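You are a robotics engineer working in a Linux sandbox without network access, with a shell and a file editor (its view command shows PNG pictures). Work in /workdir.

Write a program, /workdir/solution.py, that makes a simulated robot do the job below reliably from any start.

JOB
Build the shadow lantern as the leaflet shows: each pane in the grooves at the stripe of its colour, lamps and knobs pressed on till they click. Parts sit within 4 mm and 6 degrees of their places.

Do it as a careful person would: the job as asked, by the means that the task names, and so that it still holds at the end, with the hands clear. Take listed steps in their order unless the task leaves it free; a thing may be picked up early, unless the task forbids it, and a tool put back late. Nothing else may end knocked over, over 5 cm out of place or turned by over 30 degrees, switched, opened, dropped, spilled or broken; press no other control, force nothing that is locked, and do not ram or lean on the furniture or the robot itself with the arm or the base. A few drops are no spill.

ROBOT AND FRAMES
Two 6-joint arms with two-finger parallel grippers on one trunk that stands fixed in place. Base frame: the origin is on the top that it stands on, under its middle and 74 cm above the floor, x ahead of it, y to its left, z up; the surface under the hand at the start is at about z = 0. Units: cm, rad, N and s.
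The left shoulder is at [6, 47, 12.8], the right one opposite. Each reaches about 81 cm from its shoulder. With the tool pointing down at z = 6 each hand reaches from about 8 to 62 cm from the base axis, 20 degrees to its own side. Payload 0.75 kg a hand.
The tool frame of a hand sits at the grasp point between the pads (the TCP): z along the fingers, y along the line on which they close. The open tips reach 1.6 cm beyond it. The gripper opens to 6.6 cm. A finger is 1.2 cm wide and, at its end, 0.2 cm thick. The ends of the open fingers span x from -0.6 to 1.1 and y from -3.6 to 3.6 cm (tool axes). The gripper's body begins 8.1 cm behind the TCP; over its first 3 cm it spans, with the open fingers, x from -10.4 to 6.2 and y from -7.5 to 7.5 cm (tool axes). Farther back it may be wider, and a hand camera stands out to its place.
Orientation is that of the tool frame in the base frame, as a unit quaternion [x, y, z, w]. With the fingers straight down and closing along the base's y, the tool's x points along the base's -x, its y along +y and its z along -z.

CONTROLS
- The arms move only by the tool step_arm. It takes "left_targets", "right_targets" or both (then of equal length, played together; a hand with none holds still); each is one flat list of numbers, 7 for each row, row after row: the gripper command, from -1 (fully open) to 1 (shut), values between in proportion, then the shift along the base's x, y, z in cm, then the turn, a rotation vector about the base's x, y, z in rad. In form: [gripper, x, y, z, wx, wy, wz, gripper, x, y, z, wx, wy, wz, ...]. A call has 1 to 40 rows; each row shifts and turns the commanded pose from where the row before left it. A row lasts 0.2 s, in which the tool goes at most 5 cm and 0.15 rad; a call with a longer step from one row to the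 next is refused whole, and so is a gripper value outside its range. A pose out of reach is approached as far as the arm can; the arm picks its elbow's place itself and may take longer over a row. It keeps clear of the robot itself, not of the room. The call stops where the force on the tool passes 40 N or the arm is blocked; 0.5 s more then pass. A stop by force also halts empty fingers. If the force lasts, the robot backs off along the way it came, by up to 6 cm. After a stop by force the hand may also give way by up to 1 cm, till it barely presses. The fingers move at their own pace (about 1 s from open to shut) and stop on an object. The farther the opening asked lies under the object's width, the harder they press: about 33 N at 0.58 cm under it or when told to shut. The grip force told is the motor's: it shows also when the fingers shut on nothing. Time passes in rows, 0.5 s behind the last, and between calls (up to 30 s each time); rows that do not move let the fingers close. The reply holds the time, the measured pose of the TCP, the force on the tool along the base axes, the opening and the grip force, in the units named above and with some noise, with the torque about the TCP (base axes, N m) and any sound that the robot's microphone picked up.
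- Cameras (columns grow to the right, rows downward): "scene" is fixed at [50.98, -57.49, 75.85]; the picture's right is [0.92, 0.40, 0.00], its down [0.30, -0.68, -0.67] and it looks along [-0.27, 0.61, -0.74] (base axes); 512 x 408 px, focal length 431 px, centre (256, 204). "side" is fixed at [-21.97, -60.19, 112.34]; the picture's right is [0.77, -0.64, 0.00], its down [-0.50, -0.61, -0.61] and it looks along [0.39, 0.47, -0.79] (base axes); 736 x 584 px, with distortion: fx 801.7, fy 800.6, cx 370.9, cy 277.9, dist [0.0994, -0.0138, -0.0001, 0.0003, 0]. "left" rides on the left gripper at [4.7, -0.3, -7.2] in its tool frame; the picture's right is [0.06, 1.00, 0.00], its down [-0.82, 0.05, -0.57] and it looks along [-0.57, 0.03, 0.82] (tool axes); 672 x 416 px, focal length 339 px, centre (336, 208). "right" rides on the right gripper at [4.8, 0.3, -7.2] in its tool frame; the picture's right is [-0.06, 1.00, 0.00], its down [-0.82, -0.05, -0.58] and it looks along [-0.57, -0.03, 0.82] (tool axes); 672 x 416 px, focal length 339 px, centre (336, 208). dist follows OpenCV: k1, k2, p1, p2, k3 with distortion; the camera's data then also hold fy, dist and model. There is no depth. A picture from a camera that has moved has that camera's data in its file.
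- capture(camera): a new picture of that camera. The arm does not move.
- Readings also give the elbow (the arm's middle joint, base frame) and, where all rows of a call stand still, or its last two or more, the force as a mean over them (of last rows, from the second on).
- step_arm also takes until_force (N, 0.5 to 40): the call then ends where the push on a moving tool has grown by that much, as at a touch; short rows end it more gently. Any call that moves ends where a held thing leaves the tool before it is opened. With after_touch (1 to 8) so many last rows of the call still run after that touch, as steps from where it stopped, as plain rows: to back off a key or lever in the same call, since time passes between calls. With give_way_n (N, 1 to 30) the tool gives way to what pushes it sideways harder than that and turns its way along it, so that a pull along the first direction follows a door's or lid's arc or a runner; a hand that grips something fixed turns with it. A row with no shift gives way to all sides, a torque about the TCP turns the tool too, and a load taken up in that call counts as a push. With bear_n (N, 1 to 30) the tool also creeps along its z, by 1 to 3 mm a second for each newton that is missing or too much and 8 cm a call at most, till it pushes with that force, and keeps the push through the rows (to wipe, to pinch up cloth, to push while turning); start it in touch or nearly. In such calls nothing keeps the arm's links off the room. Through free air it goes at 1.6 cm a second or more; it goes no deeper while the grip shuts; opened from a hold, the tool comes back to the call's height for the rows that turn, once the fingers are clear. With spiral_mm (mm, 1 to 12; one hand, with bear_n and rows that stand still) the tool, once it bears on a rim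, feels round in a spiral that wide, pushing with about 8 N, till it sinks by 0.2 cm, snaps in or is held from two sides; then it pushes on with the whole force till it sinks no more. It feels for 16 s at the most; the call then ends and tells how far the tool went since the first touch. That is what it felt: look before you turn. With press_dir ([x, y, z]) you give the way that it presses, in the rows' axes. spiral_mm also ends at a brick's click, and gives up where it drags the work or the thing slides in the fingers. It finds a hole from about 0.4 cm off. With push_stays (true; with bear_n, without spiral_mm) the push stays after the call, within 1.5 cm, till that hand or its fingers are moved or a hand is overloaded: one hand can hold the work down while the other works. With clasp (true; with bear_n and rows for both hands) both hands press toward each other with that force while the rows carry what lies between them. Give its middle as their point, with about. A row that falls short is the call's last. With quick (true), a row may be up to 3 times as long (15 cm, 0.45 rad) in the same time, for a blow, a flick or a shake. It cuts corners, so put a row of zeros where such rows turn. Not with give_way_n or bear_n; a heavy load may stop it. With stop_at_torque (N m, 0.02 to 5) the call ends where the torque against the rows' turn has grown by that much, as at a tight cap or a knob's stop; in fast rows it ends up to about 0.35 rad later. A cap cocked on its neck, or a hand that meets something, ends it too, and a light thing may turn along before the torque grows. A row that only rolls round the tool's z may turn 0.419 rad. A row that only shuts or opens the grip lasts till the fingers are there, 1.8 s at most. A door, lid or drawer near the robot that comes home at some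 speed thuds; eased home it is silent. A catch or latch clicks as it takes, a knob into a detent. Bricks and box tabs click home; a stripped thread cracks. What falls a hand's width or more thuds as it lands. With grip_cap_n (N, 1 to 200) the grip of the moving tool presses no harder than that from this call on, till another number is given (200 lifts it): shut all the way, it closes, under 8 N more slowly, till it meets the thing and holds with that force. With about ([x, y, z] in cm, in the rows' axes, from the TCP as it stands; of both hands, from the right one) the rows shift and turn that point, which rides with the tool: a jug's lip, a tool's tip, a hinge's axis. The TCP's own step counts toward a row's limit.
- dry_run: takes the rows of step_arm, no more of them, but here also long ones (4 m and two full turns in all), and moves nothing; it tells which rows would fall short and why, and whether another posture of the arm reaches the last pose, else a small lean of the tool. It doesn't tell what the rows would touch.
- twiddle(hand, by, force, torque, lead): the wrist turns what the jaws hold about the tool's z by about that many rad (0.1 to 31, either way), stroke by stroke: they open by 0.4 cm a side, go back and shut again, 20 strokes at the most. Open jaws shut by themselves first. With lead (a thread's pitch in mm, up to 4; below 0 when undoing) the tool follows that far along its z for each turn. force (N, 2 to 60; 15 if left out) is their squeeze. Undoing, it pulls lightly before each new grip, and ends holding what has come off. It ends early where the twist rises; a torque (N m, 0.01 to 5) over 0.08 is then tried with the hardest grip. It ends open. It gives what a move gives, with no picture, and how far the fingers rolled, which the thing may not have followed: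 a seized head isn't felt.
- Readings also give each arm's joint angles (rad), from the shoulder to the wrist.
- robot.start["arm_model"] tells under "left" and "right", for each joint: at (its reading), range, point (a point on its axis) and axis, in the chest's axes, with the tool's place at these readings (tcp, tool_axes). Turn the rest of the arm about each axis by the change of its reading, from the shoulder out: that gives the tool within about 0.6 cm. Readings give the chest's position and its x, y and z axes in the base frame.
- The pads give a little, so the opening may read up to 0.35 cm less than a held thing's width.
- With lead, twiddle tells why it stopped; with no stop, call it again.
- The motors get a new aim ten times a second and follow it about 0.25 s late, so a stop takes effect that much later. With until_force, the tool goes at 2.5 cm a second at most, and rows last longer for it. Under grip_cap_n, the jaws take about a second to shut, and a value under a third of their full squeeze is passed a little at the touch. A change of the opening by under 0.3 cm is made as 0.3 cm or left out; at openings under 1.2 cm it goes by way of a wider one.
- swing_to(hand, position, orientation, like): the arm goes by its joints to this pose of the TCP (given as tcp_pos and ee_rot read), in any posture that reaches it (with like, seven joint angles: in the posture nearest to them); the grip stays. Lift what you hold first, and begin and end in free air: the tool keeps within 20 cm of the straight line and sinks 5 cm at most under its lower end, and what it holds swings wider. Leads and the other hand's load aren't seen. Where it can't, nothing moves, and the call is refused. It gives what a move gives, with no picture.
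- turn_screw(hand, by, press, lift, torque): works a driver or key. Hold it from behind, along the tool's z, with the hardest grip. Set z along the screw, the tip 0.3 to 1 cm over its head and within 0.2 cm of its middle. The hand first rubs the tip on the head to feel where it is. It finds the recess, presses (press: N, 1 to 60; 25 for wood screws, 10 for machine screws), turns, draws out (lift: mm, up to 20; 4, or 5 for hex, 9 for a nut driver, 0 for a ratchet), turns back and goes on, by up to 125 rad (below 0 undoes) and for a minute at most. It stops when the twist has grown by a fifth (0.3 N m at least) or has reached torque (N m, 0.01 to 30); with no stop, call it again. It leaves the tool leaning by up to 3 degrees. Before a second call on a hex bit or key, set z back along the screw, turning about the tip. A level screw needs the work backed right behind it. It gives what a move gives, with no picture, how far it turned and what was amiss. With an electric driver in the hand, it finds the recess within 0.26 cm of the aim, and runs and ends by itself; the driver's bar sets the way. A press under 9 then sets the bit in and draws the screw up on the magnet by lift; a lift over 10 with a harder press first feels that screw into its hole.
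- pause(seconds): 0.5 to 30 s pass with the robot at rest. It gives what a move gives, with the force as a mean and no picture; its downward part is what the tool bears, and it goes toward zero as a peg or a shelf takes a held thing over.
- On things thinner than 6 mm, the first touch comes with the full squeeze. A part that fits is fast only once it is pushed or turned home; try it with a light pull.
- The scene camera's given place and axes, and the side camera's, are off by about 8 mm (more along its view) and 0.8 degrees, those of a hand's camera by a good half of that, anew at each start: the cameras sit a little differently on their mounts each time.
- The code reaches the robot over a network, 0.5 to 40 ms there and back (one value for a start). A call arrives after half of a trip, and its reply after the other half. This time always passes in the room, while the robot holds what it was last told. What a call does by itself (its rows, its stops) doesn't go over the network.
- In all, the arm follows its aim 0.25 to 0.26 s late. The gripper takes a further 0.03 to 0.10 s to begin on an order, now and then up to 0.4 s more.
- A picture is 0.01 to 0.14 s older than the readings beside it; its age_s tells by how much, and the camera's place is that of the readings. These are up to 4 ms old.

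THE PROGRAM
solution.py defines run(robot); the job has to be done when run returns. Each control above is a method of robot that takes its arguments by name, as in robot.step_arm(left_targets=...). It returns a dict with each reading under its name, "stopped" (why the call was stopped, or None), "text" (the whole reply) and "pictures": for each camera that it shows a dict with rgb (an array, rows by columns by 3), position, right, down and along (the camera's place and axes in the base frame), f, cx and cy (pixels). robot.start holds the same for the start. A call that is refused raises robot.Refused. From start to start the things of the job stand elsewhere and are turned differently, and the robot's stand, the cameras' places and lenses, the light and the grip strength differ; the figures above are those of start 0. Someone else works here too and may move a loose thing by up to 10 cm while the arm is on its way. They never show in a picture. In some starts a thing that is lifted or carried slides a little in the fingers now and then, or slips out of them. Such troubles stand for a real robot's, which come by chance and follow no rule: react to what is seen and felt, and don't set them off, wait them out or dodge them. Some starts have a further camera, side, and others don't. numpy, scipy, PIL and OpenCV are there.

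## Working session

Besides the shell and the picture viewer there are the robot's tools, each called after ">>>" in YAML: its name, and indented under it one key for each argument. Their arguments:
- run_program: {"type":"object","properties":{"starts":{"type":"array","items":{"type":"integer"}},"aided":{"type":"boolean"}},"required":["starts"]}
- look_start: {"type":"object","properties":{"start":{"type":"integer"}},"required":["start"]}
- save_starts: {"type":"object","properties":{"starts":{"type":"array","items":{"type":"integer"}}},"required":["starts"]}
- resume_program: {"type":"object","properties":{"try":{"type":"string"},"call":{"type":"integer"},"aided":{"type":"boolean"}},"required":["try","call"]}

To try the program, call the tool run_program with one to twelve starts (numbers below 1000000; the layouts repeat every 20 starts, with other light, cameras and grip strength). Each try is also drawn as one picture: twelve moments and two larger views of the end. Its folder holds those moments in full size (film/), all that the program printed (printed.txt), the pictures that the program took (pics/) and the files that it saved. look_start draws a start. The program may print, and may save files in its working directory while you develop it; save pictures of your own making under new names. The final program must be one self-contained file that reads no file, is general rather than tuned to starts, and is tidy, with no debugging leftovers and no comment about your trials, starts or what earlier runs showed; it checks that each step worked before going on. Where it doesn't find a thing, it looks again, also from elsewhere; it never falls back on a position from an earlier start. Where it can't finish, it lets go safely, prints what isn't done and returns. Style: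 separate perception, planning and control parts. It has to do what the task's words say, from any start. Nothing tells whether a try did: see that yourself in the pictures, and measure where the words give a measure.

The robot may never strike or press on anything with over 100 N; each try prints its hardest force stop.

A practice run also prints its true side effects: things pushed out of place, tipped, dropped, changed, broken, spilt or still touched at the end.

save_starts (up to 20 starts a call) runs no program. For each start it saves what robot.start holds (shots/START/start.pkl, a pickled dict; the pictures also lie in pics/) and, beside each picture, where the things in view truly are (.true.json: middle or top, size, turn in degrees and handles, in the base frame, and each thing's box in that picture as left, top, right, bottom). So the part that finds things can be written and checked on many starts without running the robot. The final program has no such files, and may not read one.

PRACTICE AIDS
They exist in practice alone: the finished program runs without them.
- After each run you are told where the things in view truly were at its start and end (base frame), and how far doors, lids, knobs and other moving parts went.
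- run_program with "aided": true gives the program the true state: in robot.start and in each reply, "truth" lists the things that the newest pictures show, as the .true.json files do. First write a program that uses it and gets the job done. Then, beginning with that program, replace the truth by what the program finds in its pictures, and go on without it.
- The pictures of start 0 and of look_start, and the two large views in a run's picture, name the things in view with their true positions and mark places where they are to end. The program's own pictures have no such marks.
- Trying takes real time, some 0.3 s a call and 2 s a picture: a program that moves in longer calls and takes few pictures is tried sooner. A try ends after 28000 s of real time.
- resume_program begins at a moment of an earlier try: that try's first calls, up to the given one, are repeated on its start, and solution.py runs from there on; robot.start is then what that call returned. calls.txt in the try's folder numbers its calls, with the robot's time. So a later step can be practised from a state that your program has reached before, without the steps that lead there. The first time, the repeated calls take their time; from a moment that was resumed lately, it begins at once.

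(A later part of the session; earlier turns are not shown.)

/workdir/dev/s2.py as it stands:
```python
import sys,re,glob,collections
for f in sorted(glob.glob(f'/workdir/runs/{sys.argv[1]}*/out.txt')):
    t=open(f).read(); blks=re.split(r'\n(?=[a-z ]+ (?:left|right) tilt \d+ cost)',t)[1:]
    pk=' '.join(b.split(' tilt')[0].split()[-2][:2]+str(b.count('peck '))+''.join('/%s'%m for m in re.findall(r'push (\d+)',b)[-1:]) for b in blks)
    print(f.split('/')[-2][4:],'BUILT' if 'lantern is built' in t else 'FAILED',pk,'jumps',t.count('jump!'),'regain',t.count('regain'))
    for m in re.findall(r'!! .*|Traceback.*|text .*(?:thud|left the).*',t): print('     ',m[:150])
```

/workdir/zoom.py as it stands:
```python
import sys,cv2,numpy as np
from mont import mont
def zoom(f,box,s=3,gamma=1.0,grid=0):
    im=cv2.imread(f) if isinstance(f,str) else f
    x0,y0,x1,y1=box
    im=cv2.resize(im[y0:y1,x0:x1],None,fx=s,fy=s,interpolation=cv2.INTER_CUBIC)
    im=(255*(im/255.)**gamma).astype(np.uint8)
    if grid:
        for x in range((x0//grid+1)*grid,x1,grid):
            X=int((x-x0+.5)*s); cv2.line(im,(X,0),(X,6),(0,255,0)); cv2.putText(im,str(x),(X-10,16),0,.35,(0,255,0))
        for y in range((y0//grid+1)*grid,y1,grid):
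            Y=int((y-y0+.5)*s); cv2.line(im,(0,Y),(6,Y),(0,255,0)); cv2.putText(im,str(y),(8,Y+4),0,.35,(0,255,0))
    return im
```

>>> run_program:
  starts: [633,639,642,644,646]
  aided: true

```text
start 633: the program ran to its end; ended at 1536 s after 779 calls; force stops 0; side effects: none; picture: runs/036_start633/film.png
truly, at the start (base frame, cm): lantern base middle [21.0, -5.5, 1.9], turned -80.0 degrees; bamboo spindle middle [37.0, -34.5, 7.2], turned -90.0 degrees; picture drum middle [28.0, -34.5, 3.9], turned -90.0 degrees; vane wheel middle [19.0, -33.5, 1.7], turned -90.0 degrees; lantern post middle [39.5, 25.0, 8.2], turned -90.0 degrees; lantern post middle [39.5, 20.0, 8.2], turned -90.0 degrees; lantern post middle [39.5, 15.0, 8.2], turned -90.0 degrees; lantern post middle [39.5, 10.0, 8.2], turned -90.0 degrees; red lantern pane middle [24.9, -23.0, 6.1], turned -90.0 degrees; yellow lantern pane middle [29.9, -23.0, 6.1], turned -90.0 degrees; red lantern pane middle [34.9, -23.0, 6.1], turned -90.0 degrees; yellow lantern pane middle [39.9, -23.0, 6.1], turned -90.0 degrees; lantern top frame middle [24.5, 12.8, 1.6], turned -90.0 degrees; little lamp middle [18.0, -19.0, 1.8], turned -90.0 degrees; little lamp middle [18.0, -23.5, 1.8], turned -90.0 degrees; gold knob middle [18.5, 26.0, 1.7], turned -90.0 degrees
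truly, at the end (base frame, cm): lantern base middle [21.0, -5.5, 1.9], turned -80.0 degrees; bamboo spindle middle [21.0, -5.5, 7.1], turned -46.0 degrees; picture drum middle [21.0, -5.5, 8.5], turned -50.0 degrees; vane wheel middle [21.0, -5.6, 12.5], turned -95.0 degrees; lantern post middle [26.6, -9.5, 8.1], turned -170.0 degrees; lantern post middle [15.4, -1.5, 8.1], turned -170.0 degrees; lantern post middle [25.0, 0.1, 8.1], turned -80.0 degrees; lantern post middle [17.0, -11.2, 8.1], turned -80.0 degrees; red lantern pane middle [25.9, -4.7, 7.8], turned -80.0 degrees; yellow lantern pane middle [20.2, -0.7, 7.8], turned -171.0 degrees; red lantern pane middle [16.2, -6.4, 7.8], turned -80.0 degrees; yellow lantern pane middle [21.8, -10.4, 7.8], turned -170.0 degrees; lantern top frame middle [21.0, -5.5, 13.8], turned 10.0 degrees; little lamp middle [21.3, -7.3, 4.2], turned -30.0 degrees; little lamp middle [20.7, -3.8, 4.2], turned -30.0 degrees; gold knob middle [15.4, -1.5, 15.5], turned -109.0 degrees
time 2484.788554906845

start 639: the program ran to its end; ended at 1545 s after 791 calls; force stops 0; side effects: none; picture: runs/036_start639/film.png
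truly, at the start (base frame, cm): lantern base middle [31.0, -0.2, 1.9], turned 94.0 degrees; bamboo spindle middle [36.9, -30.6, 7.2], turned -87.0 degrees; picture drum middle [27.9, -31.1, 3.9], turned -87.0 degrees; vane wheel middle [18.8, -30.5, 1.7], turned -87.0 degrees; lantern post middle [39.5, 30.0, 8.2], turned -90.0 degrees; lantern post middle [39.5, 25.0, 8.2], turned -90.0 degrees; lantern post middle [39.5, 20.0, 8.2], turned -90.0 degrees; lantern post middle [39.5, 15.0, 8.2], turned -90.0 degrees; red lantern pane middle [24.2, -19.7, 6.1], turned -87.0 degrees; yellow lantern pane middle [29.2, -19.5, 6.1], turned -87.0 degrees; red lantern pane middle [34.2, -19.2, 6.1], turned -87.0 degrees; yellow lantern pane middle [39.2, -19.0, 6.1], turned -87.0 degrees; lantern top frame middle [24.5, 17.8, 1.6], turned -90.0 degrees; little lamp middle [17.1, -16.1, 1.8], turned -87.0 degrees; little lamp middle [17.3, -20.6, 1.8], turned -87.0 degrees; gold knob middle [18.5, 31.0, 1.7], turned -90.0 degrees
truly, at the end (base frame, cm): lantern base middle [31.0, -0.2, 1.9], turned 94.0 degrees; bamboo spindle middle [31.0, -0.2, 7.1], turned -33.0 degrees; picture drum middle [31.0, -0.2, 8.5], turned -55.0 degrees; vane wheel middle [31.0, -0.2, 12.5], turned -95.0 degrees; lantern post middle [36.2, -4.7, 8.1], turned -176.0 degrees; lantern post middle [25.8, 4.4, 8.1], turned -176.0 degrees; lantern post middle [35.6, 5.0, 8.1], turned -86.0 degrees; lantern post middle [26.4, -5.4, 8.1], turned -86.0 degrees; red lantern pane middle [35.9, 0.1, 7.8], turned -87.0 degrees; yellow lantern pane middle [31.3, -5.0, 7.8], turned -177.0 degrees; red lantern pane middle [26.1, -0.6, 7.8], turned -87.0 degrees; yellow lantern pane middle [30.7, 4.7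, 7.8], turned -176.0 degrees; lantern top frame middle [31.0, -0.2, 13.8], turned -86.0 degrees; little lamp middle [30.9, 1.6, 4.2], turned -35.0 degrees; little lamp middle [31.1, -1.9, 4.2], turned -35.0 degrees; gold knob middle [25.9, 4.3, 15.5], turned -92.0 degrees
time 2490.4567947387695

start 642: the program ran to its end; ended at 1488 s after 759 calls; force stops 0; side effects: none; picture: runs/036_start642/film.png
truly, at the start (base frame, cm): lantern base middle [25.2, -3.9, 1.9], turned -95.0 degrees; bamboo spindle middle [37.0, -34.5, 7.2], turned -90.0 degrees; picture drum middle [28.0, -34.5, 3.9], turned -90.0 degrees; vane wheel middle [19.0, -33.5, 1.7], turned -90.0 degrees; lantern post middle [39.5, 25.0, 8.2], turned -90.0 degrees; lantern post middle [39.5, 20.0, 8.2], turned -90.0 degrees; lantern post middle [39.5, 15.0, 8.2], turned -90.0 degrees; lantern post middle [39.5, 10.0, 8.2], turned -90.0 degrees; red lantern pane middle [24.9, -23.0, 6.1], turned -90.0 degrees; yellow lantern pane middle [29.9, -23.0, 6.1], turned -90.0 degrees; red lantern pane middle [34.9, -23.0, 6.1], turned -90.0 degrees; yellow lantern pane middle [39.9, -23.0, 6.1], turned -90.0 degrees; lantern top frame middle [24.5, 12.8, 1.6], turned -90.0 degrees; little lamp middle [18.0, -19.0, 1.8], turned -90.0 degrees; little lamp middle [18.0, -23.5, 1.8], turned -90.0 degrees; gold knob middle [18.5, 26.0, 1.7], turned -90.0 degrees
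truly, at the end (base frame, cm): lantern base middle [25.2, -3.9, 1.9], turned -95.0 degrees; bamboo spindle middle [25.2, -3.9, 7.1], turned -42.0 degrees; picture drum middle [25.2, -3.9, 8.5], turned -65.0 degrees; vane wheel middle [25.2, -3.8, 12.5], turned -104.0 degrees; lantern post middle [19.9, -8.4, 8.1], turned 175.0 degrees; lantern post middle [29.7, -9.2, 8.1], turned -95.0 degrees; lantern post middle [20.8, 1.4, 8.1], turned 175.0 degrees; lantern post middle [30.5, 0.6, 8.1], turned -95.0 degrees; red lantern pane middle [30.0, -4.4, 7.8], turned -95.0 degrees; yellow lantern pane middle [25.6, 1.0, 7.8], turned 175.0 degrees; red lantern pane middle [20.4, -3.5, 7.8], turned -95.0 degrees; yellow lantern pane middle [24.9, -8.8, 7.8], turned 175.0 degrees; lantern top frame middle [25.2, -3.9, 13.8], turned -5.0 degrees; little lamp middle [25.0, -5.6, 4.2], turned -45.0 degrees; little lamp middle [25.4, -2.2, 4.2], turned -61.0 degrees; gold knob middle [19.9, -8.4, 15.5], turned -104.0 degrees
time 2415.952818632126

start 644: the program ran to its end; ended at 1775 s after 902 calls; force stops 0; side effects: none; picture: runs/036_start644/film.png
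truly, at the start (base frame, cm): lantern base middle [19.1, -6.3, 1.9], turned -92.0 degrees; bamboo spindle middle [37.0, -34.5, 7.2], turned -90.0 degrees; picture drum middle [28.0, -34.5, 3.9], turned -90.0 degrees; vane wheel middle [19.0, -33.5, 1.7], turned -90.0 degrees; lantern post middle [39.5, 25.0, 8.2], turned -90.0 degrees; lantern post middle [39.5, 20.0, 8.2], turned -90.0 degrees; lantern post middle [39.5, 15.0, 8.2], turned -90.0 degrees; lantern post middle [39.5, 10.0, 8.2], turned -90.0 degrees; red lantern pane middle [24.9, -23.0, 6.1], turned -90.0 degrees; yellow lantern pane middle [29.9, -23.0, 6.1], turned -90.0 degrees; red lantern pane middle [34.9, -23.0, 6.1], turned -90.0 degrees; yellow lantern pane middle [39.9, -23.0, 6.1], turned -90.0 degrees; lantern top frame middle [24.5, 12.8, 1.6], turned -90.0 degrees; little lamp middle [18.0, -19.0, 1.8], turned -90.0 degrees; little lamp middle [18.0, -23.5, 1.8], turned -90.0 degrees; gold knob middle [18.5, 26.0, 1.7], turned -90.0 degrees
truly, at the end (base frame, cm): lantern base middle [19.1, -6.3, 1.9], turned -92.0 degrees; bamboo spindle middle [19.1, -6.3, 7.1], turned -38.0 degrees; picture drum middle [19.1, -6.3, 8.5], turned -61.0 degrees; vane wheel middle [19.2, -6.3, 12.5], turned -101.0 degrees; lantern post middle [23.9, -11.4, 8.1], turned 178.0 degrees; lantern post middle [14.0, -11.1, 8.1], turned 178.0 degrees; lantern post middle [14.4, -1.3, 8.1], turned 178.0 degrees; lantern post middle [24.2, -1.6, 8.1], turned -92.0 degrees; red lantern pane middle [24.0, -6.5, 7.8], turned -92.0 degrees; yellow lantern pane middle [19.2, -1.4, 7.8], turned 178.0 degrees; red lantern pane middle [14.2, -6.2, 7.8], turned -92.0 degrees; yellow lantern pane middle [18.9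, -11.2, 7.8], turned 178.0 degrees; lantern top frame middle [19.1, -6.3, 13.8], turned -2.0 degrees; little lamp middle [19.2, -4.6, 4.2], turned -41.0 degrees; little lamp middle [19.1, -8.1, 4.2], turned -41.0 degrees; gold knob middle [14.3, -1.2, 15.5], turned -102.0 degrees
time 3030.705905199051

start 646: the program ran to its end; ended at 1482 s after 752 calls; force stops 0; side effects: none; picture: runs/036_start646/film.png
truly, at the start (base frame, cm): lantern base middle [30.9, -5.6, 1.9], turned -178.0 degrees; bamboo spindle middle [42.0, -34.5, 7.2], turned -90.0 degrees; picture drum middle [33.0, -34.5, 3.9], turned -90.0 degrees; vane wheel middle [24.0, -33.5, 1.7], turned -90.0 degrees; lantern post middle [44.5, 25.0, 8.2], turned -90.0 degrees; lantern post middle [44.5, 20.0, 8.2], turned -90.0 degrees; lantern post middle [44.5, 15.0, 8.2], turned -90.0 degrees; lantern post middle [44.5, 10.0, 8.2], turned -90.0 degrees; red lantern pane middle [29.9, -23.0, 6.1], turned -90.0 degrees; yellow lantern pane middle [34.9, -23.0, 6.1], turned -90.0 degrees; red lantern pane middle [39.9, -23.0, 6.1], turned -90.0 degrees; yellow lantern pane middle [44.9, -23.0, 6.1], turned -90.0 degrees; lantern top frame middle [29.5, 12.8, 1.6], turned -90.0 degrees; little lamp middle [23.0, -19.0, 1.8], turned -90.0 degrees; little lamp middle [23.0, -23.5, 1.8], turned -90.0 degrees; gold knob middle [23.5, 26.0, 1.7], turned -90.0 degrees
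truly, at the end (base frame, cm): lantern base middle [30.9, -5.6, 1.9], turned -178.0 degrees; bamboo spindle middle [30.9, -5.6, 7.1], turned -44.0 degrees; picture drum middle [30.9, -5.7, 8.5], turned -48.0 degrees; vane wheel middle [30.9, -5.7, 12.5], turned -8.0 degrees; lantern post middle [36.0, -10.4, 8.1], turned -178.0 degrees; lantern post middle [26.1, -10.7, 8.1], turned -178.0 degrees; lantern post middle [25.8, -0.8, 8.1], turned -178.0 degrees; lantern post middle [35.7, -0.6, 8.1], turned -88.0 degrees; red lantern pane middle [30.8, -0.7, 7.8], turned -179.0 degrees; yellow lantern pane middle [35.9, -5.5, 7.8], turned -88.0 degrees; red lantern pane middle [31.1, -10.5, 7.8], turned -178.0 degrees; yellow lantern pane middle [26.0, -5.7, 7.8], turned -88.0 degrees; lantern top frame middle [30.9, -5.6, 13.8], turned 2.0 degrees; little lamp middle [29.2, -5.7, 4.2], turned -68.0 degrees; little lamp middle [32.7, -5.6, 4.2], turned -48.0 degrees; gold knob middle [25.8, -0.8, 15.5], turned -67.0 degrees
time 2468.3002824783325
```

```bash
cd /workdir && for s in 633 639 642 644 646; do echo "== $s"; grep -n -E '^!!|Not finished|is built|relocate|line up' runs/036_start$s/out.txt | cut -c1-170; done; dev/p dev/s2.py 036 2>&1 | cut -c1-220 | tail -20
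```

```text
== 633
31:!! FAULT lamp [-5.7 -8.   0. ] call 38
35:!! the lamp is not where it was call 42
61:!! the lamp is no longer seen in the fingers call 88
140:!! FAULT vane wheel [-4.6  3.8  0. ] call 212
144:!! the vane wheel is not where it was call 216
147:    relocate vane wheel [  0.88 658.  ] [ 19.583 -33.233   1.4  ] 3
223:!! FAULT base [-1.6  2.5  0. ] call 365
242:!! FAULT pane rack [-1.7  3.3  0. ] call 393
433:!! FAULT knob [-0.8 -5.4  0. ] call 686
441:!! the knob is not where it was call 699
487:The lantern is built.
== 639
31:!! FAULT lamp [-4.2 -2.6  0. ] call 38
38:!! the lamp is not where it was call 48
92:!! FAULT base [ 4.9 -1.3  0. ] call 134
98:!! the base is not where it was call 143
139:!! FAULT vane wheel [ 4.7 -8.1  0. ] call 213
143:!! the vane wheel is not where it was call 217
301:!! FAULT pane rack [7.3 0.3 0. ] call 484
309:!! the red pane is not where it was call 496
438:!! FAULT knob [0.8 4.6 0. ] call 702
445:!! the knob is not where it was call 712
494:The lantern is built.
== 642
31:!! FAULT lamp [-0.6 -2.1  0. ] call 38
34:  line up again [-0.574 -2.034 -0.236]
85:!! FAULT spindle block [-1.6 -7.2  0. ] call 117
91:!! the spindle is not where it was call 125
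156:!! FAULT post rack [ 0.2 -1.6  0. ] call 235
159:  line up again [-0.476 -1.327 -0.127]
179:!! FAULT base [-4.7  0.   0. ] call 275
185:!! the base is not where it was call 284
456:!! FAULT knob [ 6.7 -5.7  0. ] call 698
464:!! the knob is not where it was call 710
489:The lantern is built.
== 644
54:!! FAULT lamp [-4.6 -1.1  0. ] call 72
60:!! the lamp is not where it was call 80
88:!! FAULT spindle block [1.8 0.2 0. ] call 130
91:  line up again [1.864 0.181 0.035]
197:!! FAULT base [ 7.6 -1.1  0. ] call 289
204:!! the base is not where it was call 300
239:!! FAULT post rack [-1.7  0.6  0. ] call 361
242:  line up again [-0.032  0.983  0.066]
344:!! the red pane does not sit right call 528
381:!! the red pane does not sit right call 593
510:!! FAULT knob [-3.  -8.7  0. ] call 800
518:!! the knob is not where it was call 812
577:The lantern is built.
== 646
31:!! FAULT lamp [-4.5 -8.2  0. ] call 38
36:!! the lamp is not where it was call 44
87:!! FAULT base [2.  4.7 0. ] call 124
93:!! the base is not where it was call 134
286:!! FAULT pane rack [4.2 3.  0. ] call 456
294:!! the yellow pane is not where it was call 468
332:  line up again [-0.014 -1.474 -0.007]
427:!! FAULT knob [0.7 1.6 0. ] call 684
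430:  line up again [0.783 1.576 0.025]
472:The lantern is built.
      !! the knob is not where it was call 710
start644 BUILT la1/30 la0 la3/15 sp1 dr1 wh2 po5 po5 po2 po2 pa1 pa1 pa1 pa1 pa1 fr1 kn1/30 kn1/25 kn0 kn1/30 kn1/35 jumps 10 regain 1
      !! FAULT lamp [-4.6 -1.1  0. ] call 72
      !! the lamp is not where it was call 80
      !! FAULT spindle block [1.8 0.2 0. ] call 130
      !! FAULT base [ 7.6 -1.1  0. ] call 289
      !! the base is not where it was call 300
      !! FAULT post rack [-1.7  0.6  0. ] call 361
      !! the red pane does not sit right call 528
      !! the red pane does not sit right call 593
      !! FAULT knob [-3.  -8.7  0. ] call 800
      !! the knob is not where it was call 812
start646 BUILT la0 la1/20 la1/25 sp1 dr1 wh1 po1 po2 po1 po1 pa1 pa1 pa0 pa1 pa3 fr1 kn1/25 kn1/15 kn1/20 kn1/30 jumps 5 regain 0
      !! FAULT lamp [-4.5 -8.2  0. ] call 38
      !! the lamp is not where it was call 44
      !! FAULT base [2.  4.7 0. ] call 124
      !! the base is not where it was call 134
      !! FAULT pane rack [4.2 3.  0. ] call 456
      !! the yellow pane is not where it was call 468
      !! FAULT knob [0.7 1.6 0. ] call 684
```

```bash
cd /workdir && sed -n 318,386p runs/036_start644/out.txt | cut -c1-330
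```

```text
      jump 0/43  spot left base [[0.99, 116.0], [0.93, 84.0], [1.0, 4.0], [0.71, 7.0], [0.93, 55.0], [0.0, 0.0], [0.0, 0.0], [0.78, 114.0], [0.96, 95.0], [0.97, 57.0], [0.88, 61.0]] [19.166 -6.214  1.971]
      jump 2/9  look right [[0.74, 41.0], [1.0, 38.0], [0.0, 0.0], [0.0, 0.0]] doubt 0.419 grip [ 0.152 -0.009  0.023 -0.008 -0.061 -0.011] off [-6.2  0.3 36.4 56.9  7.9 17.1]
      jump! 17/10  look right [[0.78, 49.0], [0.95, 40.0], [0.92, 50.0], [0.0, 0.0]] doubt 0.569 grip [-0.139  0.003  0.103 -0.002 -0.035 -0.006] off [  0.8  -1.4  29.6 -20.8  -5.6  -7.3]
  look left [[0.99, 284.0], [0.95, 37.0], [0.97, 88.0], [0.99, 180.0]] doubt 0.046 grip [-0.11  -0.011  0.352 -0.004  0.067  0.003] off [   1.    -9.6   26.8 -120.9    2.8  -16.6]
      jump 2/16  look left [[0.96, 239.0], [0.0, 0.0], [0.88, 80.0], [0.9, 73.0]] doubt 0.028 grip [-0.138 -0.013  0.349 -0.002  0.066  0.003] off [   1.3   -9.4   26.8 -120.2    1.1  -16. ]
  == over call 499 clock 1026.3 true [([24.2, -6.8, 21.4], [15.6, 27.2], -93.0, 7)] mine [24.369 -6.699 21.369] base [([19.1, -6.4, 1.9], -92.0)] [19.274 -6.188 -0.016] drag [ 4. 10.  9.  3.  8.  2.]
    hover [ 2.6  0.2 -0.7]    hover [-1.6  1.9  0. ]    hover [ 2.   1.  -0.4]    hover [-1.9  0.1  0.5]
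   peck 0 [-0. -0.]    hover [0.5 0.8 1.5]    hover [-0.5 -1.1 -1.1]    hover [ 0.1 -0.3 -1.3]
      sink 0.22 [-0.2  0.1 -3.4 -0.6 -0.2 -3.3] F 0.2
      sink 0.64 [ 0.   0.  -7.5 -1.2 -1.6 -0.5] F 0.6
  look left right [[0.98, 238.0]] doubt 0.087 grip [-0.154 -0.01   0.317 -0.001  0.067  0.003] off [-0.  -2.7 -7.7 -2.  -8.   1.9]
      sink 1.19 [  0.6  -0.7 -13.2  -1.2  -4.9  -0.5] F 0.3
      sink 2.10 [  1.   -0.3 -21.5  -1.1  -5.1  -1. ] F 0.9
      sink 3.15 [  1.2   0.  -31.6  -0.7  -4.7  -3.4] F 0.4
      sink 4.16 [ -0.6   0.6 -41.3  -4.2   1.5   4. ] F 0.4
      sink 5.13 [ -0.7   0.9 -48.5   2.9   4.6   4.8] F 0.6
      sink 5.85 [ -0.8   1.2 -57.3   1.7   1.5   2.7] F 0.8
      sink 6.73 [  0.2  -0.1 -67.4  -0.2  -0.8   2.2] F 0.6
      sink 7.74 [  0.4   0.5 -78.2  -1.1   0.5  -2.6] F 0.8
      sink 8.82 [  0.2   0.3 -87.2  -0.6  -0.5  -3.8] F 0.1
      sink 9.72 [  0.3   0.7 -97.2  -1.2  -0.6  -4.1] F 0.2
      sink 10.72 [  -0.9    0.5 -107.1   -0.     0.8    2.1] F -1.1
      sink 11.15 [  -1.1    0.6 -110.5    1.8    0.5    2.7] F 6.0
      jump -1/12      jump 7/63      jump! 16/12      jump -60/65  spot left right red pane [[0.99, 64.0], [0.55, 133.0], [0.52, 34.0], [0.88, 17.0], [0.91, 124.0], [0.82, 224.0], [0.0, 0.0], [0.0, 0.0], [0.69, 182.0], [0.97, 38.0], [0.96, 82.0], [0.95, 96.0]] [23.668 -5.809  8.16 ]
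  confirm [  0.55 133.  ] [-0.486  0.465  0.348 -0.019 -0.003  0.033]
Setback: the red pane does not sit right.
!! the red pane does not sit right call 528
      jump 1/68  spot right base [[1.0, 197.0], [0.14, 47.0], [0.94, 49.0], [1.0, 8.0], [0.96, 152.0], [0.88, 124.0], [0.85, 5.0], [0.0, 0.0], [0.89, 53.0], [0.96, 113.0], [0.93, 143.0], [0.88, 120.0]] [19.205 -6.178  1.971]
      jump! 16/9      jump 1/66  spot right red pane [[1.0, 193.0], [0.57, 51.0], [0.93, 54.0], [1.0, 5.0], [0.9, 140.0], [0.8, 96.0], [0.0, 0.0], [0.0, 0.0], [0.59, 97.0], [0.89, 18.0], [0.95, 194.0], [0.92, 132.0]] [23.706 -5.816  8.159]
      regain [  0.39 314.  ] [-0.   -0.    7.63  0.54 -0.    0.  ]
red pane right tilt 0 cost 2.2 [-0.   -4.91  2.5 ]
      jump 5/9      jump 1/33      jump 2/31  spot right red pane [[0.9, 79.0], [0.15, 33.0], [0.88, 59.0], [0.78, 9.0], [1.0, 12.0], [0.7, 97.0], [0.0, 0.0], [0.0, 0.0], [0.6, 69.0], [0.97, 76.0], [0.0, 0.0], [0.0, 0.0]] [23.701 -5.874  8.162]
      jump -3/10      jump 1/58  spot right red pane [[1.0, 194.0], [0.67, 49.0], [0.94, 17.0], [0.0, 0.0], [0.9, 127.0], [0.82, 37.0], [0.0, 0.0], [0.0, 0.0], [0.59, 96.0], [1.0, 4.0], [0.95, 190.0], [0.9, 129.0]] [23.705 -5.845  8.168]
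      jump! 21/9      jump 1/38      jump 0/32  spot right red pane [[0.74, 78.0], [0.23, 69.0], [0.98, 62.0], [0.75, 8.0], [0.89, 17.0], [0.7, 100.0], [0.0, 0.0], [0.0, 0.0], [0.63, 78.0], [0.97, 77.0], [0.0, 0.0], [0.0, 0.0]] [23.714 -5.892  8.165]
  grasp error [-0.162  0.117 -0.132  0.001  0.001  0.004]  gap 0.22 error [-0.065 -0.253 -0.193 -0.    -0.002  0.024]
  spot left base [[0.99, 117.0], [0.93, 85.0], [1.0, 4.0], [0.71, 7.0], [0.9, 58.0], [0.0, 0.0], [0.0, 0.0], [0.95, 100.0], [0.99, 97.0], [0.89, 55.0], [0.9, 65.0]] [19.122 -6.249  1.97 ]
  look right [[0.78, 34.0], [1.0, 61.0], [0.98, 25.0], [0.0, 0.0]] doubt 0.552 grip [0.073 0.01  0.2   0.    0.    0.001] off [-0.1 -2.6 34.4 -5.2  2.8 -4.9]
      jump 2/9  look right [[0.6, 34.0], [1.0, 78.0], [0.96, 19.0], [0.0, 0.0]] doubt 0.550 grip [ 0.073  0.009  0.199  0.    -0.001  0.001] off [-1.6 -1.2 26.7 -1.5  0.9  3.3]
      jump 10/19      jump 10/19  look left [[1.0, 205.0], [0.9, 52.0], [0.92, 44.0], [0.96, 100.0]] doubt 0.060 grip [ 0.559 -0.012  0.537  0.003 -0.016  0.001] off [-1.5 -4.3 23.9 16.7 -0.8  0.4]
  look left [[1.0, 195.0], [0.57, 34.0], [0.97, 112.0], [0.95, 196.0]] doubt 0.045 grip [ 0.586 -0.014  0.57   0.003 -0.017  0.   ] off [-0.8 -4.6 25.2 20.2 -2.2  0.8]
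  look left [[0.94, 198.0], [0.0, 0.0], [0.91, 79.0], [0.93, 61.0]] doubt 0.032 grip [ 0.58  -0.014  0.562  0.003 -0.017  0.001] off [-0.7 -4.5 26.2 22.1 -2.4 -0.8]
  == over call 568 clock 1159.3 true [([23.9, -7.1, 21.3], [15.9, 26.8], -92.0, 1)] mine [24.07  -6.935 21.354] base [([19.1, -6.3, 1.9], -92.0)] [19.207 -6.237 -0.016] drag [ 3. 11. 10.  3.  6.  3.]
    hover [-0.4 -0.2 -0.9]
   peck 0 [-0. -0.]    hover [ 0.   0.5 -0.6]
      sink 0.22 [-0.1 -0.  -2.7 -3.1  1.2 -2.5] F -0.6
      sink 0.57 [-0.1 -0.3 -4.8 -2.4 -0.1 -2.2] F -0.7
      sink 0.78 [-0.  -0.3 -8.2 -2.7 -0.1 -2.4] F 0.2
  look left right [[0.92, 199.0]] doubt 0.084 grip [ 0.593 -0.015  0.577  0.003 -0.017  0.001] off [-0.2 -2.1 -8.7 -3.  -0.7 -1.5]
      sink 1.31 [ -0.2   0.8 -14.9  -1.9   4.5  -2.8] F -0.8
      sink 2.39 [  0.3   0.4 -23.7  -0.2   3.7  -3.6] F -1.4
      sink 3.37 [  0.8   0.3 -31.4   1.6   1.2   0.9] F -2.2
      sink 4.14 [ -0.6  -1.  -41.2   1.7   1.    2.9] F -1.0
      sink 5.12 [ -0.2  -1.3 -52.7  -1.3  -1.7   2.1] F -1.4
      sink 6.27 [  0.4   1.2 -60.6   6.   -4.3  -0.2] F -1.2
      sink 7.06 [  0.5   1.7 -69.2   6.9  -4.7  -1.4] F -1.2
      sink 7.92 [ -0.4   2.2 -78.1   5.9  -0.9   4.1] F -1.6
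      sink 8.81 [ -0.6   0.3 -88.6  -1.2  -0.2   5. ] F -1.4
      sink 9.86 [  0.3  -0.2 -98.   -3.7  -0.8  -1.3] F -1.6
      sink 10.80 [  -0.6    0.8 -106.6    2.1    1.     5.3] F -2.6
      sink 11.15 [   0.4    0.6 -110.    -1.    -1.1    5.6] F 5.3
      jump! 26/11      jump -33/63  spot left right red pane [[0.9, 80.0], [0.65, 86.0], [0.87, 121.0], [0.81, 16.0], [0.93, 25.0], [0.83, 197.0], [0.0, 0.0], [0.0, 0.0], [0.89, 147.0], [0.9, 125.0], [0.85, 96.0], [0.89, 47.0]] [24.107 -6.332  7.455]
  confirm [ 0.65 86.  ] [ 0.025  0.025 -0.389 -0.011 -0.006 -0.009]
Setback: the red pane does not sit right.
!! the red pane does not sit right call 593
      jump 0/67      jump 0/66  spot right base [[0.99, 197.0], [0.19, 16.0], [0.92, 51.0], [0.86, 7.0], [0.96, 152.0], [0.84, 122.0], [1.0, 6.0], [0.0, 0.0], [0.68, 63.0], [0.97, 113.0], [0.92, 143.0], [0.88, 123.0]] [19.214 -6.159  1.969]
      jump 5/8      jump 1/58      jump -0/57  spot right red pane [[1.0, 191.0], [0.17, 18.0], [0.7, 56.0], [0.8, 5.0], [0.92, 125.0], [0.75, 88.0], [0.0, 0.0], [0.0, 0.0], [0.93, 75.0], [0.71, 7.0], [0.95, 189.0], [0.9, 105.0]] [24.144 -6.259  7.433]
      jump 0/54  spot right red pane [[1.0, 50.0], [0.97, 79.0], [0.98, 52.0], [0.67, 6.0], [0.93, 126.0], [0.71, 130.0], [0.0, 0.0], [0.0, 0.0], [0.7, 37.0], [0.99, 108.0], [0.91, 28.0], [0.88, 168.0]] [24.169 -6.238  7.54 ]
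      jump -0/83  spot left right red pane [[0.99, 236.0], [0.95, 60.0], [0.94, 110.0], [1.0, 8.0], [0.96, 82.0], [0.89, 120.0], [1.0, 8.0], [0.0, 0.0], [0.79, 142.0], [0.93, 151.0], [0.92, 150.0], [0.89, 201.0]] [24.129 -6.22   7.56 ]
  confirm [ 0.95 60.  ] [ 0.113  0.106 -0.267 -0.002 -0.014 -0.001]
```

```bash
cd /workdir && sed -n 31,84p runs/036_start633/out.txt | cut -c1-250
```

```text
!! FAULT lamp [-5.7 -8.   0. ] call 38
lamp right tilt 0 cost 0.4 [1.76 0.   2.87]
      jump 2/9  spot right lamp [[0.04, 40.0]] [ 12.703 -31.352   1.797]
Setback: the lamp is not where it was.
!! the lamp is not where it was call 42
  spot right base [[0.96, 561.0]] [21.269 -5.405  1.984]
  spot right lamp [[0.86, 31.0]] [ 18.404 -23.377   1.797]
  spot right lamp [[0.76, 29.0]] [ 18.392 -23.377   1.796]
lamp right tilt 10 cost 0.7 [1.76 0.   2.87]
  spot right lamp [[1.0, 46.0]] [ 18.416 -23.368   1.793]
  grasp error [ 0.061  0.012 -0.053 -0.002  0.     0.003]  gap 1.25 error [ 0.122  0.057 -0.055 -0.001  0.     0.   ]
  spot left base [[0.93, 329.0]] [21.34  -5.551  1.982]
  look right [[0.74, 27.0], [0.96, 236.0]] doubt 0.055 grip [-0.035 -0.008  0.072  0.002 -0.003 -0.   ] off [-1.9 -1.5 18.  -6.1 -8.2  8.2]
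  look right [[0.77, 26.0], [0.97, 230.0]] doubt 0.042 grip [-0.032 -0.008  0.065  0.002 -0.004 -0.   ] off [ 1.5  1.1 10.5  2.4 -0.6 -3.5]
      jump 0/34  look left [[0.88, 24.0], [0.91, 451.0]] doubt 0.042 grip [-0.016 -0.008  0.036  0.003 -0.007 -0.   ] off [ 1.4 -0.2 10.6  3.9 -0.3 -3.5]
      jump 6/8  look left [[0.23, 24.0], [0.93, 498.0]] doubt 0.042 grip [-0.017 -0.008  0.037  0.003 -0.007 -0.   ] off [ 1.3 -0.1 10.5  3.8 -0.4 -2.9]
      jump -3/9      jump 1/39      jump 0/39  look left [[0.31, 26.0], [0.9, 526.0]] doubt 0.042 grip [-0.017 -0.008  0.037  0.003 -0.007 -0.   ] off [ 1.3 -0.1 10.5  3.8 -0.4 -2.9]
  == over call 72 clock 221.3 true [([20.8, -3.7, 6.3], [4.9, 7.8], -30.0, 0)] mine [21.109 -3.755  6.279] base [([21.0, -5.5, 1.9], -80.0)] [21.278 -5.471 -0.017] drag [3. 4. 8. 5. 2. 4.]
   peck 0 [-0. -0.]    hover [-0.2  1.1  0.5]    hover [0.1 0.2 0.5]
      sink 0.22 [ 1.  -0.  -1.1 -2.  -0.4 -1.5] F 7.1
      sink 0.41 [ 1.1  1.3 -1.1  3.7 -2.2 -2.4] F 7.3
   peck 1 [ 0. -0.]    hover [ 0.7 -0.7 -3.3]    hover [-1.  -0.7 -2.3]    hover [-0.4 -0.1 -2.2]
      sink 0.22 [-0.3  0.3 -0.5  5.1 -1.   1.8] F 2.5
      sink 0.37 [-0.4  0.3 -0.6  5.  -0.9  1.9] F 0.4
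      sink 0.52 [ 0.   0.9 -1.3  8.6 -4.7 -6.4] F 6.6
   peck 2 [-0.2  0.6]    hover [-0.7  0.1 -0.7]
      sink 0.22 [-0.5  1.1  1.3  3.9 -1.8 -1.1] F 0.3
      sink 0.37 [-0.2  1.2  0.2  4.4 -2.6  0.2] F 0.3
      jump 1/10      jump 5/51      jump 2/51  look left right [[0.47, 53.0], [0.93, 731.0]] doubt 0.086 grip [-0.022 -0.008  0.046  0.003 -0.006 -0.   ] off [ 0.5  0.6  6.1 -5.7 -1.9  0.6]
Setback: the lamp is no longer seen in the fingers.
!! the lamp is no longer seen in the fingers call 88
  spot left base [[0.94, 567.0]] [21.301 -5.475  1.987]
      jump -0/9  look right [[0.59, 27.0]] doubt 0.676 grip [-0.104 -0.007  0.261  0.003  0.013 -0.001] off [ -83.6 -253.4  197.2  316.8  -81.4 -179.6]
      jump 1/27  spot left base [[0.92, 329.0]] [21.345 -5.591  1.986]
  look right [[0.78, 27.0], [0.96, 239.0]] doubt 0.059 grip [-0.061 -0.004  0.115  0.004  0.009 -0.001] off [-0.3 -0.5 17.7 -3.6 -7.6 -0.9]
  look right [[0.78, 27.0], [0.94, 231.0]] doubt 0.045 grip [-0.049 -0.004  0.09   0.004  0.007 -0.001] off [-0.5  0.7 10.3 -3.7 -4.4  1.7]
      jump 2/33  look left [[0.91, 23.0], [0.9, 436.0]] doubt 0.044 grip [-0.017 -0.004  0.031  0.004  0.    -0.001] off [-0.6 -1.1 10.6  2.3 -3.8  1. ]
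      jump 3/9      jump 7/37  look left [[0.08, 26.0], [0.92, 507.0]] doubt 0.044 grip [-0.018 -0.004  0.032  0.004  0.    -0.001] off [-0.5 -1.2 10.5  2.1 -3.8  0.9]
      jump 3/8  look left [[0.08, 25.0], [0.94, 505.0]] doubt 0.044 grip [-0.018 -0.004  0.032  0.004  0.    -0.001] off [-0.5 -1.2 10.4  1.9 -3.8  0.9]
  == over call 108 clock 286.8 true [([20.7, -3.8, 6.4], [5.0, 7.8], -29.0, 0)] mine [20.955 -3.909  6.272] base [([21.0, -5.5, 1.9], -80.0)] [21.318 -5.521 -0.019] drag [ 3.  6. 10.  3.  2.  1.]
   peck 0 [-0. -0.]    hover [-0.3  0.1  1.6]
      sink 0.22 [-0.6 -1.5 -4.4 -8.2  1.  -0.6] F -0.3
      sink 0.74 [-1.  -1.3 -8.7 -3.7  0.3  0.4] F 1.2
      sink 1.25 [ -0.6  -0.9 -10.1   1.   -0.2   0.8] F 5.4
    push 10 [ -0.4  -1.  -10.2   0.1  -1.7   0.7] F [-1.  -1.3  8.8]
    push 15 [ -0.3  -1.  -10.3   0.1  -1.5   0.2] F [-0.5 -2.4 14.8]
    push 20 [ -0.3  -0.9 -10.4  -0.5  -1.3   0.3] F [-1.5 -3.2 20.2]
      text ['heard: snap']
    push 25 [ -0.6  -1.4 -11.2  -3.6  -2.7   0.2] F [-0.9 -1.3 25.9]
      jump 1/12  spot left right lamp [[0.95, 772.0], [0.73, 77.0]] [20.968 -3.771  4.148]
  confirm [ 0.73 77.  ] [ 0.01   0.012 -0.07  -0.     0.     0.   ]
  == done call 122 clock 305.5 true [([20.7, -3.8, 4.2], [2.8, 5.6], -30.0, 0)] mine [20.968 -3.771  4.148] base [([21.0, -5.5, 1.9], -80.0)] [21.288 -5.518 -0.031] drag [ 3. 12.  9.  2.  2.  1.]
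lamp right tilt 10 cost 0.7 [-1.76  0.    2.87]
  spot right lamp [[1.0, 46.0]] [ 18.431 -18.908   1.789]
```

```bash
cd /workdir && cat dev/rp.py; echo ------; cat dev/v5.py; echo ------; cat dev/util.py; echo -----; cat dev/harness.py; sed -n 520,545p runs/036_start644/calls.txt | cut -c1-100; ls runs/036_start644 | head; ls runs/036_start644/pics | wc -l
```

```text
# rp.py RUN [patch]: exact replay of a logged try with the sources in SRCDIR; logs the strain of each accepted fit
from util import *
import io,contextlib,time,inspect as _insp
src=os.environ.get('SRCDIR','src')
for f in sorted(glob.glob(f'/workdir/{src}/*.py')): exec(compile(open(f).read(),f,'exec'),globals())
exec(compile(open('/workdir/dev/harness.py').read(),'harness','exec'),globals())
exec(open('/workdir/dev/x_fault.py').read().split('@experiment')[0],globals())
class Exact(Replay):
    n=0; first=0; clock=0
    def _next(s,name):
        e=s.log[s.k]; assert e[1]==name,(s.k,e[1],name); s.k+=1; s.n=s.k; s.truth=e[3].get('truth') or s.truth; return e[3]
    def step_arm(s,**kw): return s._next('step_arm')
    def swing_to(s,**kw): return s._next('swing_to')
    def capture(s,camera):
        assert s.log[s.k][1]=='capture',s.k
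        r=Replay.capture(s,camera); s.n=s.k; s.truth=r.get('truth') or s.truth; return r
class Refused(Exception): pass
Exact.Refused=Refused
def mark(*a): pass
rec=[]; _acc=Belief.accept
def accept(self,fit):
    fr=[f.function for f in _insp.stack()[1:6]]; n=14*6+12
    arm=np.r_[0:96]; t=fit.twists[arm]; a=t@np.linalg.solve(self.cov[np.ix_(arm,arm)],t)
    rec.append((robot.n,fr[1],fr[2],fit.strain,a,sum(len(c) for c in fit.contours),sorted({getattr(getattr(c.item.owner,'kind',None),'name','arm') for c in fit.contours}))); _acc(self,fit)
Belief.accept=accept
if __name__=='__main__':
  for run_ in sys.argv[1:]:
    robot=Exact(run_); _ROBOT[:]=[robot]; rec.clear(); t=time.time(); buf=io.StringIO()
    try:
        with contextlib.redirect_stdout(buf): (Faulty if 'FAULT' in open(f'runs/{run_}/out.txt').read() else Builder)(robot).build()
    except BaseException as e: print('ended',repr(e))
    print(run_,robot.k,len(robot.log),time.time()-t); pickle.dump(rec,open(f'/tmp/rp_{run_}.pkl','wb'))
------
from v1 import *
# v5.py n half z RUN:CALL... : raw crops, no overlay
ims=[]
for a in sys.argv[4:]:
    run,call=a.split(':'); job,plan,shots=shots_at(run,int(call),int(sys.argv[1])); sc=job.scene
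    for s in shots:
        s.freeze(); p=apply(plan.part.T,float(sys.argv[3])*UP); half=min(200,s.focal*float(sys.argv[2])/np.linalg.norm(p-s.T[:3,3]))
        ims.append(cv2.resize(crop(s,[],p,half,330/half),(660,660)))
mont(ims,'v/a.png',2)
------
import sys,glob,json,pickle,re,os
import numpy as np, cv2
np.set_printoptions(linewidth=200,suppress=True,precision=3)
sys.path[:0]=['/workdir/dev','/workdir']
from mont import mont
from zoom import zoom
def load_src(g,upto='z'):
    for f in sorted(glob.glob('/workdir/src/*.py')):
        if os.path.basename(f)[0]<=upto: exec(compile(open(f).read(),f,'exec'),g)
def picfile(f):
    j=json.load(open(f[:-4]+'.json')); j['rgb']=cv2.imread(f)[...,::-1]; return j
def camT(p):
    R=np.array([p['right'],p['down'],p['along']]).T; u,_,v=np.linalg.svd(R); T=np.eye(4); T[:3,:3]=u@v; T[:3,3]=p['position']; return T
def sub(f,a,b,n=1):
    s=open(f).read(); assert a in s,(f,a); open(f,'w').write(s.replace(a,b) if n==0 else s.replace(a,b,n))
def overlay(shot,fit,s=2,box=None,gamma=.7,hull=False):
    im=cv2.resize(shot.rgb[...,::-1].astype(np.uint8),None,fx=s,fy=s,interpolation=cv2.INTER_CUBIC); im=(255*(im/255.)**gamma).astype(np.uint8)
    for c in (fit.contours if hasattr(fit,'contours') else fit):
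        if c.shot is not shot: continue
        T=shot.placed[c.item]; px=shot.pixels(c.points@T[:3,:3].T+T[:3,3])
        for u,h in zip(px,c.hits()):
            cv2.circle(im,(int((u[0]+.5)*s*8-4),int((u[1]+.5)*s*8-4)),7,(0,255,0) if h>.3 else (255,0,255),-1,cv2.LINE_AA,3)
    if box is not None: im=im[max(0,int(box[1]*s)):int(box[3]*s),max(0,int(box[0]*s)):int(box[2]*s)]
    return im
class Replay:
    """serves a logged try: exact=True call by call, else the readings just before each next picture"""
    Refused=Exception
    def __init__(s,run,exact=False,first=0):
        s.dir=glob.glob(f'/workdir/runs/{run}')[0]; s.start,s.log=pickle.load(open(s.dir+'/log.pkl','rb')); s.k=first; s.exact=exact
        s.files=sorted(f for f in glob.glob(s.dir+'/pics/*.png') if not os.path.basename(f).startswith('000_')); s.files.sort(key=lambda f:int(os.path.basename(f).split('_')[0]))
        caps=[i for i,e in enumerate(s.log) if e[1]=='capture']; s.file=dict(zip(caps,s.files[len(s.files)-len(caps):])); s.truth=s.start.get('truth')
    def nextcap(s):
        while s.log[s.k][1]!='capture': s.k+=1
    def step_arm(s,**kw):
        if s.exact: s.k+=1; return s.log[s.k-1][3]
        j=s.k
        while j<len(s.log) and s.log[j][1]!='capture': j+=1
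        while s.log[j-1][1]=='capture': j-=1
        return s.log[j-1][3]
    def capture(s,camera):
        s.nextcap(); rep=s.log[s.k][3]; assert camera in rep['pictures'],('camera differs',s.k)
        p=dict(rep['pictures'][camera]); p['rgb']=cv2.imread(s.file[s.k])[...,::-1]; s.k+=1; s.lastfile=s.file[s.k-1]
        return dict(rep,pictures={camera:p})
def load_all(g):
    load_src(g); exec(compile(open('/workdir/dev/harness.py').read(),'harness','exec'),g)
def plot(panels,out='v/a.png',cols=3,W=440,H=340):
    """panels: list of (title,[(x,y,line),...])"""
    ims=[]; C=[(0,0,220),(220,0,0),(0,150,0),(0,150,220),(200,0,200),(0,0,0),(150,150,0)]
    for title,series in panels:
        im=np.full((H,W,3),255,np.uint8); X=np.concatenate([np.ravel(s[0]) for s in series]); Y=np.concatenate([np.ravel(s[1]) for s in series])
        lo=np.array([X.min(),Y.min()],float); hi=np.array([X.max(),Y.max()],float); m=(hi-lo)*.04+1e-9; lo-=m; hi+=m
        f=lambda x,y:(int(40+(x-lo[0])/(hi[0]-lo[0])*(W-45)),int(H-20-(y-lo[1])/(hi[1]-lo[1])*(H-35)))
        for k in (0,1):
            st=10**np.floor(np.log10((hi[k]-lo[k])/2.5)); st*=1 if (hi[k]-lo[k])/st<10 else 2 if (hi[k]-lo[k])/st<18 else 5
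            for v in np.arange(np.ceil(lo[k]/st),hi[k]/st)*st:
                a,b=(f(v,lo[1]),f(v,hi[1])) if k==0 else (f(lo[0],v),f(hi[0],v)); cv2.line(im,a,b,(225,225,225))
                cv2.putText(im,'%g'%round(v,6),(a[0]-10,H-5) if k==0 else (0,a[1]+4),0,.38,(0,0,0))
        for s,c in zip(series,C*9):
            P=[f(x,y) for x,y in zip(np.ravel(s[0]),np.ravel(s[1]))]
            for p in P: cv2.circle(im,p,2,c,-1)
            if len(s)>2 and s[2]:
                for p,q in zip(P,P[1:]): cv2.line(im,p,q,c,1,cv2.LINE_AA)
        cv2.putText(im,title,(45,12),0,.45,(0,0,0)); ims.append(im)
    mont(ims,out,cols)
def fused(rep,h,g):
    T=g['read_pose'](rep,h); j=np.delete(rep[h+'_joint angles'],2)*((-1,1,1,-1,1,-1) if h=='left' else 1); F=g['forward'](h,j); J=g['jacobian'](h,j,F[:3,3])
    w=np.array([100]*3+[1000]*3); r=np.r_[T[:3,3]-F[:3,3],g['rotvec'](T[:3,:3]@F[:3,:3].T)]
    A=J*w[:,None]; return j+np.linalg.solve(A.T@A+np.eye(6)/.00055**2,A.T@(r*w))
def between(f,a,b,new):
    s=open(f).read(); i=s.index(a); j=s.index(b,i) if b else len(s); open(f,'w').write(s[:i]+new+s[j:])
SRC={c:(glob.glob(f'/workdir/src/{c}_*.py') or [None])[0] for c in 'abcdefghijkl'}
-----
# ---- development harness (appended to the program for practice runs only)
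import pickle as _pk, time as _time, traceback as _tb, sys as _sys, io as _io, os as _os
np.set_printoptions(linewidth=200, suppress=True, precision=3)
class Logged:
    def __init__(s, robot):
        s.r=robot; s.start=robot.start; s.Refused=robot.Refused; s.log=[]; s.n=0; s.first=0; s.clock=0; s.truth={}; s.note(robot.start)
    def note(s,rep):
        for t in rep.get('truth') or []: pass
        if rep.get('truth'): s.truth=rep['truth']
    def __getattr__(s,name):
        f=getattr(s.r,name)
        def call(**kw):
            rep=f(**kw); s.n+=1; s.note(rep); s.last=rep; s.clock=rep.get('clock',s.clock)
            r=dict(rep); r['pictures']={c:{k:v for k,v in p.items() if k!='rgb'} for c,p in (rep.get('pictures') or {}).items()}
            s.log.append((s.n,name,kw,r)); return rep
        return call
    def save(s):
        st=dict(s.start); st['pictures']={c:{k:v for k,v in p.items() if k!='rgb'} for c,p in (st.get('pictures') or {}).items()}
        _pk.dump((st,s.log),open('log.pkl','wb'))
def _consts():
    return {n:v for n,v in globals().items() if isinstance(v,(Kind,Stand,Shape,type)) and not n.startswith('_')}
def dump_state(obj,robot,name):
    ids={id(v):n for n,v in _consts().items() if not isinstance(v,type) or v.__module__==Kind.__module__}
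    class P(_pk.Pickler):
        def persistent_id(s,o):
            return 'robot' if o is robot else ids.get(id(o))
    with open(name,'wb') as f: P(f).dump(obj)
def load_state(name,robot):
    class U(_pk.Unpickler):
        def persistent_load(s,n): return robot if n=='robot' else globals().get(n,Builder)
    return U(open(name,'rb')).load()
_ROBOT=[]
def CALLS(): return _ROBOT[0].n if _ROBOT else 0
def extra(rep):
    import re
    return [l for l in rep['text'].split('\n') if not re.match(r'(left|right)(_| joints allow)|clock|chest|stops so far',l)]
def tr(robot,name,at=None):
    c=[t for t in robot.truth if name in t['name']]
    if at is not None: c=sorted(c,key=lambda t:np.linalg.norm(np.array(t['centre'])-at))[:1]
    return [(t['centre'],t['foot_top_z'],t['yaw'],t['tilt']) for t in c]
def experiment(body):
    def run(robot):
        robot=Logged(robot); _ROBOT[:]=[robot]; t=_time.time(); so=_sys.stdout; _sys.stdout=open('out.txt','w',buffering=1)
        try: body(robot)
        except Exception: print(_tb.format_exc())
        _sys.stdout=so; print('time',_time.time()-t); robot.save()
    return run
def mark(job,plan,what):
    robot=job.scene.robot; part=plan.part; n=robot.n+robot.first
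    print('  ==',what,'call',n,'clock',robot.clock,'true',tr(robot,part.kind.name.split()[-1],part.middle),'mine',part.middle,'base',[b[::2] for b in tr(robot,'base')],job.scene.base.T[:3,3],'drag',(1e3*job.drives[plan.arm].drag).round())
    dump_state((job,plan),robot,f's{n}.pkl')
def resumed(robot,run,call):
    robot.first=call; r=load_state(f'/workdir/runs/{run}/s{call}.pkl',robot); r[0].__class__=Builder; return r
def remaining(job):
    sc=job.scene
    return [(k,s) for k,s in job.agenda() if not any(t.kind is k and np.linalg.norm((t.on_parent-s)[:3,3])<1.5 for t in sc.on(sc.base))]
520 1060.8 s step_arm
521 1062.5 s step_arm
522 1063.8 s step_arm
523 1065.3 s step_arm
524 1066.3 s step_arm
525 1068.5 s step_arm
526 1070.8 s step_arm
527 1070.8 s capture
528 1070.8 s capture
529 1074.9 s step_arm
530 1078.0 s step_arm
531 1081.4 s step_arm
532 1082.7 s step_arm
533 1083.4 s step_arm
534 1086.4 s step_arm
535 1086.4 s capture
536 1089.9 s step_arm
537 1092.9 s step_arm
538 1092.9 s capture
539 1095.0 s step_arm
540 1095.0 s capture
541 1099.0 s step_arm
542 1099.0 s capture
543 1105.9 s step_arm
544 1107.5 s step_arm
545 1111.6 s step_arm
calls.txt
film
film.png
log.pkl
out.txt
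pics
printed.txt
s106.pkl
s130.pkl
s148.pkl
446
```

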